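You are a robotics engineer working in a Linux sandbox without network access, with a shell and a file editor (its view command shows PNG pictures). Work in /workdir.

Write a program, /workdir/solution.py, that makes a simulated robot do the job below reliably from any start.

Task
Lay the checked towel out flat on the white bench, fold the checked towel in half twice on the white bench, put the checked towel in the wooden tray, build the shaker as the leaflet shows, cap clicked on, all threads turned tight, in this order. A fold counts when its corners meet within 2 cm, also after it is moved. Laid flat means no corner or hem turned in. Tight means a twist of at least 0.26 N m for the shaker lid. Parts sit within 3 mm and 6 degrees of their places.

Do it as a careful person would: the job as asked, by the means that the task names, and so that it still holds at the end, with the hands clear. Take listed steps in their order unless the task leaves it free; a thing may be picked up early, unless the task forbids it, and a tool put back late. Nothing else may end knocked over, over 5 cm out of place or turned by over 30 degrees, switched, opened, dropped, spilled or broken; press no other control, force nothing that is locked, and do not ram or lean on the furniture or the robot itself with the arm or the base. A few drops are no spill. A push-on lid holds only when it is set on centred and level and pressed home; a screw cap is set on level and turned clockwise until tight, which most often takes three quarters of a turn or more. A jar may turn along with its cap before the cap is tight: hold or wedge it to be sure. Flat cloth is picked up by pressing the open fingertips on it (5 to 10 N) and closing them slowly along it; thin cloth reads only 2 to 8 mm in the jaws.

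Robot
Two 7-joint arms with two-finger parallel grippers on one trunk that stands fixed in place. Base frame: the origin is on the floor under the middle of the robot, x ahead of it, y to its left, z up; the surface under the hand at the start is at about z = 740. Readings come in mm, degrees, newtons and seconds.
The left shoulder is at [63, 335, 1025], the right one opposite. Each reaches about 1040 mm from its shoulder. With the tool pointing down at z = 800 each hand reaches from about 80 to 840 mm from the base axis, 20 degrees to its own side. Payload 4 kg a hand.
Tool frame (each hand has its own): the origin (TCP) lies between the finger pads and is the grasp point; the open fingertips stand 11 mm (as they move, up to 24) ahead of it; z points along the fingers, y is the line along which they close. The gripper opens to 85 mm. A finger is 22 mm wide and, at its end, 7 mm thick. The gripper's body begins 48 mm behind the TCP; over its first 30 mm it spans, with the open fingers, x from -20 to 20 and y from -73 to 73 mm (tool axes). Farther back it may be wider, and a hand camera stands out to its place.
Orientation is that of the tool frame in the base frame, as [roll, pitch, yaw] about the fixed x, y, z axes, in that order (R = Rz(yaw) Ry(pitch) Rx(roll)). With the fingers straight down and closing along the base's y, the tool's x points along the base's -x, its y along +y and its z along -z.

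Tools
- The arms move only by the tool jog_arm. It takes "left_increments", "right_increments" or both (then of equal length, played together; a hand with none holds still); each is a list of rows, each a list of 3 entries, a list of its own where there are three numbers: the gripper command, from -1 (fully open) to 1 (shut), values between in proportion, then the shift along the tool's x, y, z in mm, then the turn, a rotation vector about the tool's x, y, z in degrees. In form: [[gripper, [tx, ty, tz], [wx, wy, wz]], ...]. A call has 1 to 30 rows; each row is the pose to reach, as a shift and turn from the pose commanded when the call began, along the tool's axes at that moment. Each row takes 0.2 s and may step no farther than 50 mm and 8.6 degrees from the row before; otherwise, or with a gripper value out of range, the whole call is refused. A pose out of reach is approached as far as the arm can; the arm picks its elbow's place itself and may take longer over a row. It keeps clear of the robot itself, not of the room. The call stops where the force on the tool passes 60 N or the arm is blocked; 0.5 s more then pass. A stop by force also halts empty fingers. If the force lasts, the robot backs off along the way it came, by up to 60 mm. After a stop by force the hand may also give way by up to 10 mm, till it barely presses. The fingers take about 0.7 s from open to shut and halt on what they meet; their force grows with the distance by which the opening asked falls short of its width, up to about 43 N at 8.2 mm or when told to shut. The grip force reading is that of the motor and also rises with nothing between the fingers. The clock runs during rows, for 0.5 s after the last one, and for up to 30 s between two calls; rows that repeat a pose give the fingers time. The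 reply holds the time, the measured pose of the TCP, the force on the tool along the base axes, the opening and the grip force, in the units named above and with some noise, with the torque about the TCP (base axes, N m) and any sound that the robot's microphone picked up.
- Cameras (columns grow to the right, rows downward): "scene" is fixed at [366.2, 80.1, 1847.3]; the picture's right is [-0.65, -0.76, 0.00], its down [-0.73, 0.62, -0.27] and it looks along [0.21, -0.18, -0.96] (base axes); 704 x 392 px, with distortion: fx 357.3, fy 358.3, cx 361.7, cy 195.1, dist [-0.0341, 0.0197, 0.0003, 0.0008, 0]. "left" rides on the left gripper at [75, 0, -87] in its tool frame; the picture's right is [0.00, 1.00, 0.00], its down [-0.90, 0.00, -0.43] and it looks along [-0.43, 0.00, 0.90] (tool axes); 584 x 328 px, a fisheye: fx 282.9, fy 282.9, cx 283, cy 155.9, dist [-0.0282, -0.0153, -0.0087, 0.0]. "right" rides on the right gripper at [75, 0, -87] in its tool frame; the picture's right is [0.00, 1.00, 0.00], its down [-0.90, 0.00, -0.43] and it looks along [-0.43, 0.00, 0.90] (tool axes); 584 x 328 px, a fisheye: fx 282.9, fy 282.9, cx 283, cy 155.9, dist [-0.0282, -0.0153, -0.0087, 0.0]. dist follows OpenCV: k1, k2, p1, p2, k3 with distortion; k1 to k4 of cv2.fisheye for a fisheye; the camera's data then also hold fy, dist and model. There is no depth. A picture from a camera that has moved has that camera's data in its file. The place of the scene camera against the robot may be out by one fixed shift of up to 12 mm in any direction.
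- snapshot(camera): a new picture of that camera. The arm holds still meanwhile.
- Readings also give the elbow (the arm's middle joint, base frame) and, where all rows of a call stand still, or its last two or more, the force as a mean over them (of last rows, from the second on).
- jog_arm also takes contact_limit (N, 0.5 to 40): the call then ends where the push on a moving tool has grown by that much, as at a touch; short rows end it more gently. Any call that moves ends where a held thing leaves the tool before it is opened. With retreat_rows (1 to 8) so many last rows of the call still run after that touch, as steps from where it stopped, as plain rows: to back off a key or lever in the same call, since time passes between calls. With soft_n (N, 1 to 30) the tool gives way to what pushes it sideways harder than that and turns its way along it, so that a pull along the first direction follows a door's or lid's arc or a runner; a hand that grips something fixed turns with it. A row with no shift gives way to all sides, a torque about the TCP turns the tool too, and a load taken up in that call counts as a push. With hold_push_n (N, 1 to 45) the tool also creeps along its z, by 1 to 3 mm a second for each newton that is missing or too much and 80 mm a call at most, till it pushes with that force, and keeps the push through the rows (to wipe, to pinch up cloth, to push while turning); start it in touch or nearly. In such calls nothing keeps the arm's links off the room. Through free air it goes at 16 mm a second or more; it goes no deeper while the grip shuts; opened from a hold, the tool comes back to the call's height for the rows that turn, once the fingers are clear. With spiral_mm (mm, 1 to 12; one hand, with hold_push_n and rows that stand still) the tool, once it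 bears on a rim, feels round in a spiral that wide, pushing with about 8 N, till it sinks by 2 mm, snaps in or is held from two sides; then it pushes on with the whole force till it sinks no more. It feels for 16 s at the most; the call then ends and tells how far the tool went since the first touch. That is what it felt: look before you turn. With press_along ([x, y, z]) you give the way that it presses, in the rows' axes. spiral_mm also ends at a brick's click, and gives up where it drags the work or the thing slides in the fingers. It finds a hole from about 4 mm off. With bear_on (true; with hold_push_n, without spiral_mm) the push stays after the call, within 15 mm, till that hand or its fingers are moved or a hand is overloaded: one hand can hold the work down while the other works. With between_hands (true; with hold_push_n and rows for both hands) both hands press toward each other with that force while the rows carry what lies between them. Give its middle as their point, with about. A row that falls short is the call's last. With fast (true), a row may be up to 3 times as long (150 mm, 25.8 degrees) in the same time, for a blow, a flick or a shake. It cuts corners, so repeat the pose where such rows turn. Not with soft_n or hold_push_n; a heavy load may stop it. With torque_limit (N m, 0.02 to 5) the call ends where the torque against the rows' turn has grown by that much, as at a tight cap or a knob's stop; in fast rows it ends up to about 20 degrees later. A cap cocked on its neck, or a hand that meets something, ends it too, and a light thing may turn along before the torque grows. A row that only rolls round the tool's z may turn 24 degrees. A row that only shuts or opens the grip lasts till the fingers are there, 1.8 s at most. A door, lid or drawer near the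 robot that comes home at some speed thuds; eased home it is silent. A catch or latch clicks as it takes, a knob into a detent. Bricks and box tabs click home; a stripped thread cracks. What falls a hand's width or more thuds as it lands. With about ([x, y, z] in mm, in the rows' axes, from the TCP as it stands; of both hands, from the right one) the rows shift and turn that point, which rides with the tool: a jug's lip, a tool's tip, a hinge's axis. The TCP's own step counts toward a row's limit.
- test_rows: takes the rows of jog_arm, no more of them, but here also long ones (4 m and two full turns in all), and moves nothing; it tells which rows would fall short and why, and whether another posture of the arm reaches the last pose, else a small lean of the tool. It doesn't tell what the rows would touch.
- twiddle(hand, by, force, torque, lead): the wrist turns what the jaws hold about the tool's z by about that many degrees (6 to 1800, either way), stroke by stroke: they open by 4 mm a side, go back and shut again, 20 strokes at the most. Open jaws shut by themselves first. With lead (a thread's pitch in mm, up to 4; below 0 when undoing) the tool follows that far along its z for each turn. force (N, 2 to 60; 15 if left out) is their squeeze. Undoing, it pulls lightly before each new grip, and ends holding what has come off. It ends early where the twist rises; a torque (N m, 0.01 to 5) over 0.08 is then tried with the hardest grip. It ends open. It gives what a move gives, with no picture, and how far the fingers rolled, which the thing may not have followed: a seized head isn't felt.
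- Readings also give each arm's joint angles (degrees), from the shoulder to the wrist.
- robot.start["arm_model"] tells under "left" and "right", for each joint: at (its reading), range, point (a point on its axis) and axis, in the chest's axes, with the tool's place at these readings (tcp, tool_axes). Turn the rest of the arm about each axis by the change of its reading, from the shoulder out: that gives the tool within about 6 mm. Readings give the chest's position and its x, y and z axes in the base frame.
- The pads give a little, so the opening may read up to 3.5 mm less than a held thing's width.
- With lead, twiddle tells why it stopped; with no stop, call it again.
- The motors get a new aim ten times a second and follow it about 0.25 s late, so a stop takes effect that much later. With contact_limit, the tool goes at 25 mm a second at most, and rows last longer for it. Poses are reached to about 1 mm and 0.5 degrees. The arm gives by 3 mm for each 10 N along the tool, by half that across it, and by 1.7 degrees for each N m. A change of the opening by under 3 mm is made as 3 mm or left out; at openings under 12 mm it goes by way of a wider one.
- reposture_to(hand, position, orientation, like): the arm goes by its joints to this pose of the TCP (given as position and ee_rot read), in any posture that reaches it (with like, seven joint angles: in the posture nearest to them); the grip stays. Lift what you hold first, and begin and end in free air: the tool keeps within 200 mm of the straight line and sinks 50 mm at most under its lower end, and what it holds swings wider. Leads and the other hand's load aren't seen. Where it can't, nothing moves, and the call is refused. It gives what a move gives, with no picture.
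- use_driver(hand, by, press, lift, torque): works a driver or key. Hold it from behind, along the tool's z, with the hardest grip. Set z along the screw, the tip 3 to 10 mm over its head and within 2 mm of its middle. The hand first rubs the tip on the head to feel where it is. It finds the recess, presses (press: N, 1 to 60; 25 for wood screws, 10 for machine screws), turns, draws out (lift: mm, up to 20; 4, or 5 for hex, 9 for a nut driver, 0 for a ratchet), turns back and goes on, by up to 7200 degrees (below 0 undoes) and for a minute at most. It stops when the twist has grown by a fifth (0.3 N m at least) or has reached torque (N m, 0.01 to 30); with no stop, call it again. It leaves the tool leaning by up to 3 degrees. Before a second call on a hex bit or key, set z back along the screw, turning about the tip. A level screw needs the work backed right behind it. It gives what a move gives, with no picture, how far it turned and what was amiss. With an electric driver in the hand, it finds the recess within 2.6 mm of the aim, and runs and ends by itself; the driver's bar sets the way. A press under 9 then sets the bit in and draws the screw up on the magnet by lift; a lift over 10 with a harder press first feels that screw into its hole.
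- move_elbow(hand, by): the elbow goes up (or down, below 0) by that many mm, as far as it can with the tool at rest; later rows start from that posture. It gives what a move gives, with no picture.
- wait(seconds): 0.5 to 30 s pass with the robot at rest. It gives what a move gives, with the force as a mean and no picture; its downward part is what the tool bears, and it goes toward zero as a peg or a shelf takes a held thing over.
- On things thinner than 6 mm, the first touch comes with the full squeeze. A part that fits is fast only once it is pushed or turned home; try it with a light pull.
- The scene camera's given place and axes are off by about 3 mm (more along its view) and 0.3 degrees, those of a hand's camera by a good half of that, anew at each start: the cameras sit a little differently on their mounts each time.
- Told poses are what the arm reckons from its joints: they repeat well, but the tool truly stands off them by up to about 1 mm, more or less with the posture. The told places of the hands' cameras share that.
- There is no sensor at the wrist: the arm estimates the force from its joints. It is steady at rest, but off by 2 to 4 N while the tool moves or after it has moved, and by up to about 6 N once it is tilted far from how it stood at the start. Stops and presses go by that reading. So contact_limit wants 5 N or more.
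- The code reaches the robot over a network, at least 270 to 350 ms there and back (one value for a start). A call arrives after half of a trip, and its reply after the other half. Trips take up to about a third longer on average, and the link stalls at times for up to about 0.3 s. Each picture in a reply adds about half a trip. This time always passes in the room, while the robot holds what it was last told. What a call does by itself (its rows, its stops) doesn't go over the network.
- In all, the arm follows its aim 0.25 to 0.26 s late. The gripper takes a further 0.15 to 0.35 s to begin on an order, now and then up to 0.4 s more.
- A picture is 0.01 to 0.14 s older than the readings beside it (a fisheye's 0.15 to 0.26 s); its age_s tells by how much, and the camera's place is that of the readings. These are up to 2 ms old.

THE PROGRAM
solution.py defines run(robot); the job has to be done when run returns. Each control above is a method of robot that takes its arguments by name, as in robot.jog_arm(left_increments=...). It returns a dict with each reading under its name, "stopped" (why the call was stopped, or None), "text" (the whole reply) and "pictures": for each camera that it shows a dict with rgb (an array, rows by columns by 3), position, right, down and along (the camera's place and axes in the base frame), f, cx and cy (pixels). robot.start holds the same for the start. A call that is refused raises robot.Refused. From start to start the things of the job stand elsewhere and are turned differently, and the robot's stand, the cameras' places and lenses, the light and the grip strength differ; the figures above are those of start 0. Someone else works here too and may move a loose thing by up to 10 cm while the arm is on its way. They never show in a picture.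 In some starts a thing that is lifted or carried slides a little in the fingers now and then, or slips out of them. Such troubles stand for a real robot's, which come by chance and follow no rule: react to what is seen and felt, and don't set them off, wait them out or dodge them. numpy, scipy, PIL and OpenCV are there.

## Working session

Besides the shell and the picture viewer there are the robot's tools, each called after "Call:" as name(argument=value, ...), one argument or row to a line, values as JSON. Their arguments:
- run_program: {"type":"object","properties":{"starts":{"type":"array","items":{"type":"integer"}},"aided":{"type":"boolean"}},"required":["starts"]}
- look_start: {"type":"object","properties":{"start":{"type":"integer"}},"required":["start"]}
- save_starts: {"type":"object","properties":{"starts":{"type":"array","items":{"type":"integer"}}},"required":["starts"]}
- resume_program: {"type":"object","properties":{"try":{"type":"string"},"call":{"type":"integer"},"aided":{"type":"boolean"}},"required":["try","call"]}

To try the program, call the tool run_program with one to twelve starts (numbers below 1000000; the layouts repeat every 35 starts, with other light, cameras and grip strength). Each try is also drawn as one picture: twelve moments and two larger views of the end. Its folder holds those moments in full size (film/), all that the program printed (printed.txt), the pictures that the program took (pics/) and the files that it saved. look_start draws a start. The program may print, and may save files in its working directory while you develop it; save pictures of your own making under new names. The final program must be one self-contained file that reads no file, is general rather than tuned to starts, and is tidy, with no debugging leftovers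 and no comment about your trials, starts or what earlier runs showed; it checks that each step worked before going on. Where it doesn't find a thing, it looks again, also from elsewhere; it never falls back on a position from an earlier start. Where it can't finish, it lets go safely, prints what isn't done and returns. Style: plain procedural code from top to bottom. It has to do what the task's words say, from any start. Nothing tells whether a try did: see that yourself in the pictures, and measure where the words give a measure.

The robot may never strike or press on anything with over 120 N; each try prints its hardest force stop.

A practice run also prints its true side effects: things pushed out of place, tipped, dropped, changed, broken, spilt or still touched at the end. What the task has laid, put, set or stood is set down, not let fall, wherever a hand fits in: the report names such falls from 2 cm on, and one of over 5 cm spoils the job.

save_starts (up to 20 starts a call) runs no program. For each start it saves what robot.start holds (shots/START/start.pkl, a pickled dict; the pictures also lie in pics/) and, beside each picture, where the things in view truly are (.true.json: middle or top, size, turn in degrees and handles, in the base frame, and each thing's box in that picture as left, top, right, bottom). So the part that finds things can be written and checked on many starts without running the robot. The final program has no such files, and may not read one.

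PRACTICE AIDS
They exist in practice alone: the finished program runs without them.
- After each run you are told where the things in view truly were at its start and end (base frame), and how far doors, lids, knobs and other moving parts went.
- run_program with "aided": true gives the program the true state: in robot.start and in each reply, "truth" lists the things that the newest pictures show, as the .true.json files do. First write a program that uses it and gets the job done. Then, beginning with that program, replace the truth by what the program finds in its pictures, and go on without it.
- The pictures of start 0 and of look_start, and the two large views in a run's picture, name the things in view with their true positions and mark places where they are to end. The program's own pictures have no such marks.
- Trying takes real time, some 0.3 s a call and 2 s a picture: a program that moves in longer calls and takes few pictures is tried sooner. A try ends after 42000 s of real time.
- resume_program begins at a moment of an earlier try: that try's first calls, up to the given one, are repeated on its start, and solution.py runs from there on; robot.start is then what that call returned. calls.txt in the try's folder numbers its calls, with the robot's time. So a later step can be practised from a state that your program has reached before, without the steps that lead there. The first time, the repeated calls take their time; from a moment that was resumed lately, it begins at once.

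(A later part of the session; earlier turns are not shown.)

```bash
cd /workdir; ls runs | sed 's/_start.*//' | sort | uniq -c | tail -12; for d in runs/03[1-4]_*; do [ -f $d/log.txt ] || continue; awk -v d=$(basename $d) '/TW flat/{l=$0} />> rows/{r=$0} />> STEP the first fold/{print d, l; print "      ", r}' $d/log.txt; done | cut -c1-190; cat /tmp/f8.py
```

```text
     12 024
     12 025
     12 026
     10 027
     12 028
     12 029
     12 030
     12 031
     12 032
     12 033
     12 034
     12 035
031_start0    TW flat 48 [[755, 49, 741], [757, -261, 741], [328, -276, 741], [323, 39, 741]] 1.0 759.0
           >> rows [8 8 8 8 8 8 8 8 8 8] [14 20 32 30 34 10 18 16]
031_start1    TW flat 29 [[812, 45, 741], [800, -261, 743], [364, -274, 729], [360, 41, 729]] 0.99 759.0
           >> rows [8 8 8 8 8 8 8 8 8 8] [18 28 34 32 34  8 32 32]
031_start11    TW flat 47 [[725, -46, 741], [734, -358, 741], [276, -373, 741], [270, -59, 736]] 1.0 748.0
           >> rows [8 8 8 8 8 8 8 8 8 8] [32 34 34 34 34 38 24 30]
031_start12    TW flat 38 [[744, 53, 747], [724, -254, 741], [322, -265, 704], [324, 50, 703]] 0.95 759.0
           >> rows [8 8 8 8 8 8 8 8 8 8] [18 24 34 32 34 36 32 24]
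031_start16    TW flat 47 [[778, -3, 749], [768, -309, 742], [317, -308, 740], [325, 7, 741]] 1.0 753.0
           >> rows [8 8 8 8 8 8 8 8 8 8] [22 32 34 34 32 32 24 20]
031_start17    TW flat 44 [[675, -46, 741], [687, -356, 741], [229, -375, 741], [220, -60, 743]] 1.0 748.0
           >> rows [8 8 8 8 8 8 8 8 8 8] [34 36 36 34 32 34 30 30]
031_start22    TW flat 47 [[796, 28, 752], [783, -281, 741], [350, -296, 741], [345, 20, 741]] 1.0 760.0
           >> rows [8 8 8 8 8 8 8 8 8 8] [20 26 34 32 34 36 24 22]
031_start30    TW flat 55 [[644, 46, 744], [650, -264, 744], [217, -273, 707], [230, 34, 704]] 0.97 750.0
           >> rows [8 8 8 8 8 8 8 8 8 8] [30 32 32 32 34 36 30 30]
031_start9    TW flat 42 [[698, -59, 743], [692, -364, 741], [270, -371, 705], [274, -59, 704]] 0.96 752.0
           >> rows [8 8 8 8 8 8 8 8 8 8] [34 34 34 32 32 34 32 30]
032_start10    TW flat 50 [[686, 50, 741], [694, -261, 741], [267, -279, 704], [276, 34, 697]] 0.94 749.0
           >> rows [8 8 8 8 8 8 8 8 8 8] [30 32 34 34 34  8 30 32]
032_start14    TW flat 78 [[730, 48, 741], [755, -255, 751], [379, -274, 741], [373, 36, 741]] 0.88 758.0
           >> rows [8 8 8 8 8 8 8 8 8 8] [28 34 34 32 34  8 18 18]
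032_start17    TW flat 44 [[677, -45, 745], [663, -354, 741], [224, -365, 741], [222, -50, 741]] 1.0 758.0
           >> rows [8 8 8 8 8 8 8 8 8 8] [20 32 36 34 34 34 32 32]
032_start18    TW flat 91 [[848, 82, 741], [837, -210, 741], [398, -229, 741], [394, 87, 741]] 1.0 756.0
           >> rows [8 8 8 8 8 8 8 8 8 8] [ 8 36 32 32 36 38 24 26]
032_start20    TW flat 34 [[650, -6, 746], [654, -317, 741], [216, -331, 718], [217, -16, 712]] 0.97 751.0
           >> rows [8 8 8 8 8 8 8 8 8 8] [30 32 34 34 34 36 32 24]
032_start21    TW flat 48 [[792, -8, 743], [776, -308, 742], [330, -313, 741], [338, 2, 741]] 1.0 755.0
           >> rows [8 8 8 8 8 8 8 8 8 8] [28  8 36 36 32 30 32 30]
032_start23    TW flat 45 [[804, -57, 741], [808, -348, 741], [365, -390, 752], [348, -77, 741]] 0.99 755.0
           >> rows [8 8 8 8 8 8 8 8 8 8] [32 32 32 22 32  8 30 28]
032_start25    TW flat 51 [[836, 1, 743], [835, -307, 741], [382, -316, 741], [383, -1, 741]] 1.0 750.0
           >> rows [8 8 8 8 8 8 8 8 8 8] [26 34 36 34 34 34 30 30]
032_start27    TW flat 46 [[842, 96, 741], [839, -212, 741], [387, -223, 741], [385, 92, 741]] 1.0 752.0
           >> rows [8 8 8 8 8 8 8 8 8 8] [24 34 36 36 32 34 32 32]
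032_start30    TW flat 57 [[661, 49, 756], [662, -263, 743], [214, -270, 730], [213, 44, 732]] 0.99 756.0
           >> rows [8 8 8 8 8 8 8 8 8 8] [26 32 32 32 34  8 36 36]
032_start9    TW flat 43 [[699, -60, 741], [694, -359, 741], [266, -372, 708], [262, -57, 713]] 0.95 753.0
           >> rows [8 8 8 8 8 8 8 8 8 8] [32 34 34 34 34 36 28 30]
033_start10    TW flat 52 [[668, 65, 741], [682, -243, 741], [264, -246, 696], [277, 68, 701]] 0.92 759.0
           >> rows [8 8 8 8 8 8 8 8 8 8 0] [30 32 34 32 32  8 14 14]
033_start11    TW flat 48 [[717, -31, 745], [722, -342, 743], [271, -349, 741], [269, -37, 739]] 1.0 753.0
           >> rows [8 8 8 8 8 8 8 8 8 8 8] [28 34 34 32 36 38 30 28]
033_start17    TW flat 44 [[677, -30, 744], [687, -342, 741], [231, -362, 741], [221, -47, 741]] 1.0 749.0
           >> rows [8 8 8 8 8 8 8 8 8 8 8] [32 34 36 34 34 36 32 32]
033_start18    TW flat 54 [[859, 107, 743], [852, -190, 750], [408, -207, 741], [404, 107, 741]] 1.0 770.0
           >> rows [8 8 8 8 8 8 8 8 8 8 8] [20 38 38 32 44 40 34 26]
033_start20    TW flat 33 [[651, 17, 746], [655, -294, 741], [209, -301, 718], [219, 12, 715]] 0.97 751.0
           >> rows [8 8 8 8 8 8 8 8 8 8 0] [30 34 36 34 34 34 30 30]
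033_start21    TW flat 47 [[778, 19, 741], [783, -293, 741], [330, -310, 741], [321, 5, 741]] 1.0 751.0
           >> rows [8 8 8 8 8 8 8 8 8 8 8] [34 36 38 38 32 32 30 30]
033_start23    TW flat 42 [[770, -41, 741], [801, -318, 741], [364, -371, 741], [356, -56, 741]] 0.95 770.0
           >> rows [8 8 8 8 8 8 8 8 8 8 0] [20 14  8  8 32 42 44 42]
033_start27    TW flat 45 [[843, 112, 741], [841, -194, 741], [388, -205, 741], [388, 111, 741]] 1.0 750.0
           >> rows [8 8 8 8 8 8 8 8 8 8 8] [28 34 36 36 34 34 30 30]
034_start10    TW flat 51 [[682, 71, 749], [670, -236, 741], [266, -251, 700], [274, 63, 697]] 0.93 759.0
           >> rows [8 8 8 8 8 8 8 8 8 8 0] [24 30 32 30 34  8 28 30]
034_start14    TW flat 65 [[758, 96, 741], [752, -205, 746], [300, -212, 741], [305, 96, 741]] 1.0 760.0
           >> rows [8 8 7 7 8 8 8 8 8 7 7] [16 32 36 26 14 18 18 26]
034_start17    TW flat 44 [[656, -34, 741], [674, -343, 742], [224, -356, 741], [222, -41, 744]] 1.0 759.0
           >> rows [8 8 8 8 8 8 8 8 8 8 8] [26 34 34 32 20 22 14 18]
034_start18    TW flat 79 [[836, 108, 743], [780, -199, 741], [398, -201, 741], [406, 112, 741]] 0.94 760.0
           >> rows [8 8 8 8 8 8 8 8 8 8 0] [38 40 40 40 44 44 16 34]
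034_start20    TW flat 33 [[646, 11, 745], [653, -299, 741], [211, -310, 714], [227, 0, 709]] 0.96 751.0
           >> rows [8 8 8 8 8 8 8 8 8 8 2] [30 34 36 34 34  8 30 22]
034_start21    TW flat 51 [[799, 4, 746], [777, -278, 748], [331, -292, 741], [345, 23, 741]] 1.0 757.0
           >> rows [8 8 8 8 8 8 8 8 8 8 8] [18  8 36 34 30 22 18 32]
034_start23    TW flat 43 [[800, -31, 741], [806, -342, 741], [351, -358, 741], [345, -43, 741]] 1.0 750.0
           >> rows [8 8 8 8 8 8 8 8 8 8 8] [30 32 32 32 36  8 28 30]
034_start25    TW flat 51 [[840, 20, 743], [841, -290, 752], [390, -300, 741], [387, 15, 742]] 1.0 752.0
           >> rows [8 8 8 8 8 8 8 8 8 8 8] [24 34 38 36 32 34 30 30]
034_start30    TW flat 57 [[653, 63, 743], [654, -246, 743], [208, -256, 722], [218, 58, 717]] 0.99 752.0
           >> rows [8 8 8 8 8 8 8 8 8 8 0] [28 32 34 32 36  8 32 30]
034_start32    TW flat 71 [[842, 117, 741], [843, -194, 741], [397, -216, 741], [386, 100, 741]] 1.0 755.0
           >> rows [8 8 8 8 8 8 8 8 8 8 8] [16 34 36 34 32 34 32 26]
034_start9    TW flat 42 [[701, -36, 746], [692, -347, 741], [262, -353, 712], [263, -38, 715]] 0.96 751.0
           >> rows [8 8 8 8 8 8 8 8 8 8 0] [18 34 36 34 34 36 32 22]
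import sys;sys.path.insert(0,'/workdir')
from ov2 import *
ims=[]
for r in runs(int(sys.argv[1])):
    F=[f for f in sorted(glob.glob(r+'/pics/*.png'))[3:]]
    P=[(a,c) for a,c in zip(F,F[1:]) if 'left' in a and 'right' in c and loadpic(a)['along'][2]<-0.99 and loadpic(c)['along'][2]<-0.99 and abs(loadpic(a)['right'][0])>.9]
    a,c=P[-2];ds=[dict(f=f,gap=85) for f in (a,c)];ps=[pic(d) for d in ds];cells=m.lattice(ps,742.5)
    c=(m.check_at(cells,0,0)[0]+m.check_at(cells,0,7)[0])/2
    im=ortho(ds,c+[0,-12],185,743,0.45)[270:500].copy()
    cv2.putText(im,f"{st(r)} {m.hem_reach(ps,cells)}",(2,14),0,.55,(255,0,255),1);ims.append(im)
sheet(ims,2)
```

```bash
cd /workdir; cat /tmp/f7.py; python3 /tmp/f7.py
```

```text
import sys;sys.path.insert(0,'/workdir')
from ov2 import *
def tipof(f):
    p=loadpic(f);C=np.array([p['right'],p['down'],p['along']]).T
    Ct=np.array([[0,1,0],[-.903,0,-.43],[-.43,0,.903]]).T
    R=C@Ct.T;tcp=np.array(p['position'])-R@[75,0,-87];return tcp+24*R[:,2],R
for n in (33,34,35):
  rows=[]
  for r in runs(n):
    e=bench(r)[0]-350;F=sorted(glob.glob(r+'/pics/*.png'))[3:]
    for a,c in zip(F,F[1:]):
        if 'left' in a and 'right' in c:
            (l,Rl),(t,Rr)=tipof(a),tipof(c)
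            if abs(l[2]-870)<6 and abs(t[2]-869)<6 and abs(l[0]-e-35)<15:
                s=f"{n} {st(r)} e{e:.0f} span {np.linalg.norm(t-l):.0f} pitch top {np.degrees(np.arcsin(-Rl[0,2])):.0f}"
                if n<35:
                    S=shots(r);g=lambda tag:[d for d in S if d['tag']==tag and 'T' in d]
                    if g('c shut'):
                        d=g('c shut')[0];l0,R0=tipof(d['f']);s+=f" grip pitch {np.degrees(np.arcsin(-R0[0,2])):.0f} A in tool {(R0.T@(d['T'][0]-l0)).round()[[0,2]]} D {(R0.T@(d['T'][3]-l0)).round()[[0,2]]}"
                    if g('f2 top'):
                        d=g('f2 top')[0];s+=f" top A {(Rl.T@(d['T'][0]-l)).round()[[0,2]]}"
                    if g('f2 laid'):
                        d=g('f2 laid')[0];s+=f" laid A-B {(d['T'][0]-d['T'][1])[:2]}"
                    if g('packet'):
                        T=g('packet')[0]['T'];s+=f" packet A-B {(T[0]-T[1])[:2]} D-B {(T[3]-T[1])[:2]}"
                rows.append((e,s));break
  for e,s in sorted(rows): print(s)
34 10 e280 span 200 pitch top -0 grip pitch 12 A in tool [  2. -34.] D [  2. -40.] top A [  1. -34.] laid A-B [12  0] packet A-B [  7 -14] D-B [  7 -23]
34 14 e280 span 213 pitch top -0 grip pitch 13 A in tool [  3. -38.] D [  4. -40.] top A [  3. -38.] laid A-B [11  5] packet A-B [-4 -5] D-B [  0 -16]
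34 9 e280 span 207 pitch top -0 grip pitch -0 A in tool [ 13. -31.] D [ 17. -35.] top A [ 16. -31.] laid A-B [18 23] packet A-B [ 5 -7] D-B [ 11 -18]
34 21 e330 span 203 pitch top -0 grip pitch 1 A in tool [  5. -30.] D [  4. -26.] top A [  6. -29.] laid A-B [11  4] packet A-B [ 3 -8] D-B [  4 -10]
34 23 e330 span 201 pitch top -0 grip pitch -0 A in tool [  9. -35.] D [  9. -31.] top A [  9. -37.] laid A-B [20  5] packet A-B [  8 -16] D-B [ 12 -20]
34 25 e380 span 204 pitch top -0 grip pitch -0 A in tool [ 13. -30.] D [ 17. -35.] top A [ 13. -28.] laid A-B [19 47] packet A-B [ 6 10] D-B [12  8]
34 32 e380 span 198 pitch top -0 grip pitch 0 A in tool [  2. -12.] D [  6. -13.] top A [  2. -12.] laid A-B [ 5 29] packet A-B [-9  9] D-B [  4 -11]
35 1035 e230 span 194 pitch top 0
35 1045 e230 span 191 pitch top -0
35 1039 e280 span 199 pitch top -0
35 1019 e330 span 206 pitch top 0
35 1021 e330 span 210 pitch top -0
35 1034 e330 span 206 pitch top -0
35 1046 e330 span 200 pitch top -0
35 1020 e380 span 210 pitch top 0
35 1023 e380 span 201 pitch top -0
35 1041 e380 span 210 pitch top -0
35 1048 e380 span 205 pitch top -0
35 1049 e380 span 209 pitch top -0
```

```bash
cd /workdir; python3 - <<'E'
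import json,glob
f=sorted(glob.glob('shots/10/pics/*scene*.true.json'))[0]
d=json.load(open(f))
for t in (d if isinstance(d,list) else d['things'] if 'things' in d else d.values()):
    print(t)
E
for d in runs/03[0-4]_*; do [ -f $d/log.txt ] || continue; echo $(basename $d) $(grep -m1 ">> scene" $d/log.txt | cut -c1-60) $(awk '/TW flat/{l=$0} />> STEP the first fold/{print l}' $d/log.txt| cut -d' ' -f7-) ; done | sort -t_ -k2 | cut -c1-170; grep -il leaflet runs/03*/printed.txt | head
```

```text
{'name': 'checked towel', 'centre': [504.0, -120.0, 743.0], 'corners': [[693.0, -273.0, 755.0], [550.0, 38.0, 748.0], [297.0, 43.0, 744.0], [465.0, -268.0, 749.0]], 'top_z': 762.0, 'own_corners': [[297.0, 43.0, 744.0], [536.0, -129.0, 743.0], [673.0, -298.0, 741.0], [438.0, -103.0, 742.0]], 'lies_open': 0.57, 'box': [312, 137, 456, 330]}
{'name': 'white bench', 'top': [630.0, 210.0, 740.0], 'size': [1360.0, 680.0], 'yaw': -90.0}
{'name': 'linen tray', 'top': [560.0, 210.0, 746.0], 'size': [208.0, 278.0], 'yaw': -70.0}
{'name': 'shaker bottle', 'centre': [569.0, -399.0, 823.0], 'size': [58.0, 58.0, 150.0], 'yaw': 139.0, 'tilt': 0, 'foot_top_z': [748.0, 898.0], 'box': [493, 145, 538, 194]}
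{'name': 'wire mixing ball', 'centre': [370.0, -318.0, 768.0], 'size': [38.0, 38.0, 38.0], 'yaw': -90.0, 'tilt': 0, 'foot_top_z': [749.0, 787.0], 'box': [479, 264, 498, 283]}
{'name': 'strainer', 'centre': [460.0, -318.0, 767.0], 'size': [52.0, 49.0, 39.0], 'yaw': -90.0, 'tilt': 0, 'foot_top_z': [748.0, 787.0], 'box': [469, 220, 493, 243]}
{'name': 'carry ring', 'centre': [458.0, -402.0, 752.0], 'size': [60.0, 87.0, 8.0], 'yaw': -90.0, 'tilt': 0, 'foot_top_z': [748.0, 756.0], 'box': [504, 211, 533, 250]}
{'name': 'shaker lid', 'centre': [322.0, -447.0, 763.0], 'size': [60.0, 60.0, 38.0], 'yaw': -115.0, 'tilt': 9, 'foot_top_z': [739.0, 788.0], 'box': [535, 275, 567, 304]}
{'name': 'spout cap', 'centre': [647.0, -356.0, 750.0], 'size': [27.0, 27.0, 20.0], 'yaw': 178.0, 'tilt': 0, 'foot_top_z': [740.0, 760.0], 'box': [474, 145, 487, 160]}
{'name': 'wooden tray', 'centre': [560.0, 210.0, 752.0], 'size': [220.0, 290.0, 25.0], 'yaw': -70.0, 'tilt': 0, 'foot_top_z': [740.0, 765.0], 'box': [188, 142, 305, 295]}
{'name': 'grey draining board', 'centre': [460.0, -360.0, 746.0], 'size': [160.0, 270.0, 13.0], 'yaw': -90.0, 'tilt': 0, 'foot_top_z': [740.0, 753.0], 'box': [452, 173, 544, 298]}
{'name': 'shaker leaflet', 'centre': [829.0, -195.0, 873.0], 'size': [420.0, 193.0, 265.0], 'yaw': -81.0, 'tilt': 0, 'foot_top_z': [740.0, 1005.0], 'box': [304, -10, 503, 147]}
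031_start0 >> scene [540. -94.] 331.0 [772, 813] (array([574.309478 [[755, 49, 741], [757, -261, 741], [328, -276, 741], [323, 39, 741]] 1.0 759.0
030_start0 >> scene [540. -94.] 331.2 [772, 813] (array([574.451829
030_start1 >> scene [593. -99.] 382.7 [838, 806] (array([606.556546
031_start1 >> scene [593. -99.] 382.9 [839, 806] (array([607.171426 [[812, 45, 741], [800, -261, 743], [364, -274, 729], [360, 41, 729]] 0.99 759.0
032_start10 >> scene [ 490. -100.] 278.2 [728, 679] (array([556.1771 [[686, 50, 741], [694, -261, 741], [267, -279, 704], [276, 34, 697]] 0.94 749.0
034_start10 >> scene [488. -96.] 278.2 [726, 677] (array([557.541837 [[682, 71, 749], [670, -236, 741], [266, -251, 700], [274, 63, 697]] 0.93 759.0
033_start10 >> scene [488. -96.] 278.3 [726, 677] (array([557.795920 [[668, 65, 741], [682, -243, 741], [264, -246, 696], [277, 68, 701]] 0.92 759.0
033_start11 >> scene [ 490. -192.] 282.4 [725, 717] (array([600.0248 [[717, -31, 745], [722, -342, 743], [271, -349, 741], [269, -37, 739]] 1.0 753.0
031_start11 >> scene [ 490. -192.] 282.4 [725, 717] (array([600.4562 [[725, -46, 741], [734, -358, 741], [276, -373, 741], [270, -59, 736]] 1.0 748.0
030_start11 >> scene [ 491. -192.] 282.5 [724, 715] (array([601.0136 [[719, -71, 741], [731, -363, 741], [287, -409, 741], [266, -94, 738]] 1.0 761.0
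030_start12 >> scene [541. -96.] 330.2 [774, 733] (array([599.097822
031_start12 >> scene [541. -96.] 330.3 [774, 733] (array([598.781513 [[744, 53, 747], [724, -254, 741], [322, -265, 704], [324, 50, 703]] 0.95 759.0
033_start13 >> scene [487. -99.] 281.5 [712, 745] (array([521.447481
034_start14 >> scene [489. -95.] 278.9 [754, 746] (array([486.745548 [[758, 96, 741], [752, -205, 746], [300, -212, 741], [305, 96, 741]] 1.0 760.0
032_start14 >> scene [489. -95.] 279.3 [754, 746] (array([486.714846 [[730, 48, 741], [755, -255, 751], [379, -274, 741], [373, 36, 741]] 0.88 758.0
030_start16 >> scene [ 538. -145.] 330.2 [757, 757] (array([559.9745
031_start16 >> scene [ 539. -145.] 330.1 [757, 757] (array([556.6200 [[778, -3, 749], [768, -309, 742], [317, -308, 740], [325, 7, 741]] 1.0 753.0
033_start16 >> scene [ 539. -145.] 330.3 [757, 757] (array([556.8163
030_start17 >> scene [ 437. -195.] 228.6 [669, 686] (array([467.1574
031_start17 >> scene [ 437. -195.] 228.9 [670, 686] (array([467.4858 [[675, -46, 741], [687, -356, 741], [229, -375, 741], [220, -60, 743]] 1.0 748.0
033_start17 >> scene [ 437. -199.] 228.9 [670, 686] (array([467.1882 [[677, -30, 744], [687, -342, 741], [231, -362, 741], [221, -47, 741]] 1.0 749.0
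034_start17 >> scene [ 438. -195.] 228.9 [670, 686] (array([467.5209 [[656, -34, 741], [674, -343, 742], [224, -356, 741], [222, -41, 744]] 1.0 759.0
032_start17 >> scene [ 438. -195.] 228.9 [670, 686] (array([467.6452 [[677, -45, 745], [663, -354, 741], [224, -365, 741], [222, -50, 741]] 1.0 758.0
032_start18 >> scene [589. -46.] 382.1 [942, 942] (array([583.325541 [[848, 82, 741], [837, -210, 741], [398, -229, 741], [394, 87, 741]] 1.0 756.0
033_start18 >> scene [589. -46.] 382.3 [942, 942] (array([583.309985 [[859, 107, 743], [852, -190, 750], [408, -207, 741], [404, 107, 741]] 1.0 770.0
034_start18 >> scene [591. -50.] 382.1 [942, 942] (array([581.334943 [[836, 108, 743], [780, -199, 741], [398, -201, 741], [406, 112, 741]] 0.94 760.0
032_start2 >> scene [ 590. -200.] 382.5 [833, 842] (array([692.4817
034_start2 >> scene [ 590. -200.] 382.5 [833, 842] (array([692.4901
033_start20 >> scene [ 444. -146.] 230.0 [647, 663] (array([465.8999 [[651, 17, 746], [655, -294, 741], [209, -301, 718], [219, 12, 715]] 0.97 751.0
034_start20 >> scene [ 447. -151.] 230.1 [643, 667] (array([465.0378 [[646, 11, 745], [653, -299, 741], [211, -310, 714], [227, 0, 709]] 0.96 751.0
032_start20 >> scene [ 447. -151.] 230.1 [647, 663] (array([464.9550 [[650, -6, 746], [654, -317, 741], [216, -331, 718], [217, -16, 712]] 0.97 751.0
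034_start21 >> scene [ 538. -146.] 328.0 [769, 819] (array([572.0218 [[799, 4, 746], [777, -278, 748], [331, -292, 741], [345, 23, 741]] 1.0 757.0
032_start21 >> scene [ 539. -144.] 328.3 [772, 821] (array([573.1697 [[792, -8, 743], [776, -308, 742], [330, -313, 741], [338, 2, 741]] 1.0 755.0
033_start21 >> scene [ 539. -147.] 328.3 [770, 819] (array([573.3467 [[778, 19, 741], [783, -293, 741], [330, -310, 741], [321, 5, 741]] 1.0 751.0
030_start22 >> scene [ 546. -115.] 328.8 [808, 808] (array([572.0185 [[798, 43, 741], [782, -261, 741], [351, -286, 741], [344, 29, 741]] 1.0 757.0
031_start22 >> scene [ 548. -119.] 328.9 [808, 808] (array([570.2971 [[796, 28, 752], [783, -281, 741], [350, -296, 741], [345, 20, 741]] 1.0 760.0
034_start23 >> scene [ 537. -197.] 329.1 [889, 889] (array([614.9904 [[800, -31, 741], [806, -342, 741], [351, -358, 741], [345, -43, 741]] 1.0 750.0
033_start23 >> scene [ 537. -198.] 329.5 [890, 890] (array([614.7622 [[770, -41, 741], [801, -318, 741], [364, -371, 741], [356, -56, 741]] 0.95 770.0
032_start23 >> scene [ 537. -198.] 329.7 [797, 805] (array([615.3059 [[804, -57, 741], [808, -348, 741], [365, -390, 752], [348, -77, 741]] 0.99 755.0
031_start24 >> scene [ 492. -150.] 282.5 [728, 695] (array([545.9470
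034_start25 >> scene [ 593. -144.] 382.1 [831, 856] (array([691.2490 [[840, 20, 743], [841, -290, 752], [390, -300, 741], [387, 15, 742]] 1.0 752.0
032_start25 >> scene [ 593. -144.] 382.2 [831, 856] (array([691.2465 [[836, 1, 743], [835, -307, 741], [382, -316, 741], [383, -1, 741]] 1.0 750.0
033_start27 >> scene [591. -50.] 380.9 [838, 846] (array([637.480437 [[843, 112, 741], [841, -194, 741], [388, -205, 741], [388, 111, 741]] 1.0 750.0
032_start27 >> scene [592. -49.] 381.0 [836, 844] (array([633.976769 [[842, 96, 741], [839, -212, 741], [387, -223, 741], [385, 92, 741]] 1.0 752.0
030_start29 >> scene [590. -49.] 380.3 [833, 858] (array([628.319107
033_start29 >> scene [590. -50.] 380.2 [833, 858] (array([627.908386
030_start3 >> scene [590. -99.] 383.4 [820, 837] (array([584.333005
031_start3 >> scene [591. -99.] 383.4 [820, 837] (array([580.619667
033_start3 >> scene [591. -99.] 383.5 [820, 837] (array([580.561939
034_start30 >> scene [439. -94.] 231.1 [650, 650] (array([417.275319 [[653, 63, 743], [654, -246, 743], [208, -256, 722], [218, 58, 717]] 0.99 752.0
030_start30 >> scene [439. -97.] 231.4 [648, 648] (array([417.201867
031_start30 >> scene [440. -95.] 232.3 [660, 635] (array([418.053504 [[644, 46, 744], [650, -264, 744], [217, -273, 707], [230, 34, 704]] 0.97 750.0
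032_start30 >> scene [440. -97.] 231.5 [651, 651] (array([417.544109 [[661, 49, 756], [662, -263, 743], [214, -270, 730], [213, 44, 732]] 0.99 756.0
034_start32 >> scene [589. -49.] 381.0 [836, 836] (array([579.193930 [[842, 117, 741], [843, -194, 741], [397, -216, 741], [386, 100, 741]] 1.0 755.0
030_start8 >> scene [588. -96.] 379.1 [820, 796] (array([597.980874
031_start8 >> scene [588. -96.] 379.3 [821, 796] (array([598.351655
030_start9 >> scene [ 488. -197.] 281.0 [700, 692] (array([482.1659 [[692, -34, 741], [712, -311, 741], [285, -353, 741], [289, -37, 741]] 0.92 766.0
034_start9 >> scene [ 492. -201.] 281.5 [703, 694] (array([485.7967 [[701, -36, 746], [692, -347, 741], [262, -353, 712], [263, -38, 715]] 0.96 751.0
031_start9 >> scene [ 492. -202.] 281.3 [700, 692] (array([485.5196 [[698, -59, 743], [692, -364, 741], [270, -371, 705], [274, -59, 704]] 0.96 752.0
032_start9 >> scene [ 492. -202.] 281.7 [703, 695] (array([482.2087 [[699, -60, 741], [694, -359, 741], [266, -372, 708], [262, -57, 713]] 0.95 753.0
```

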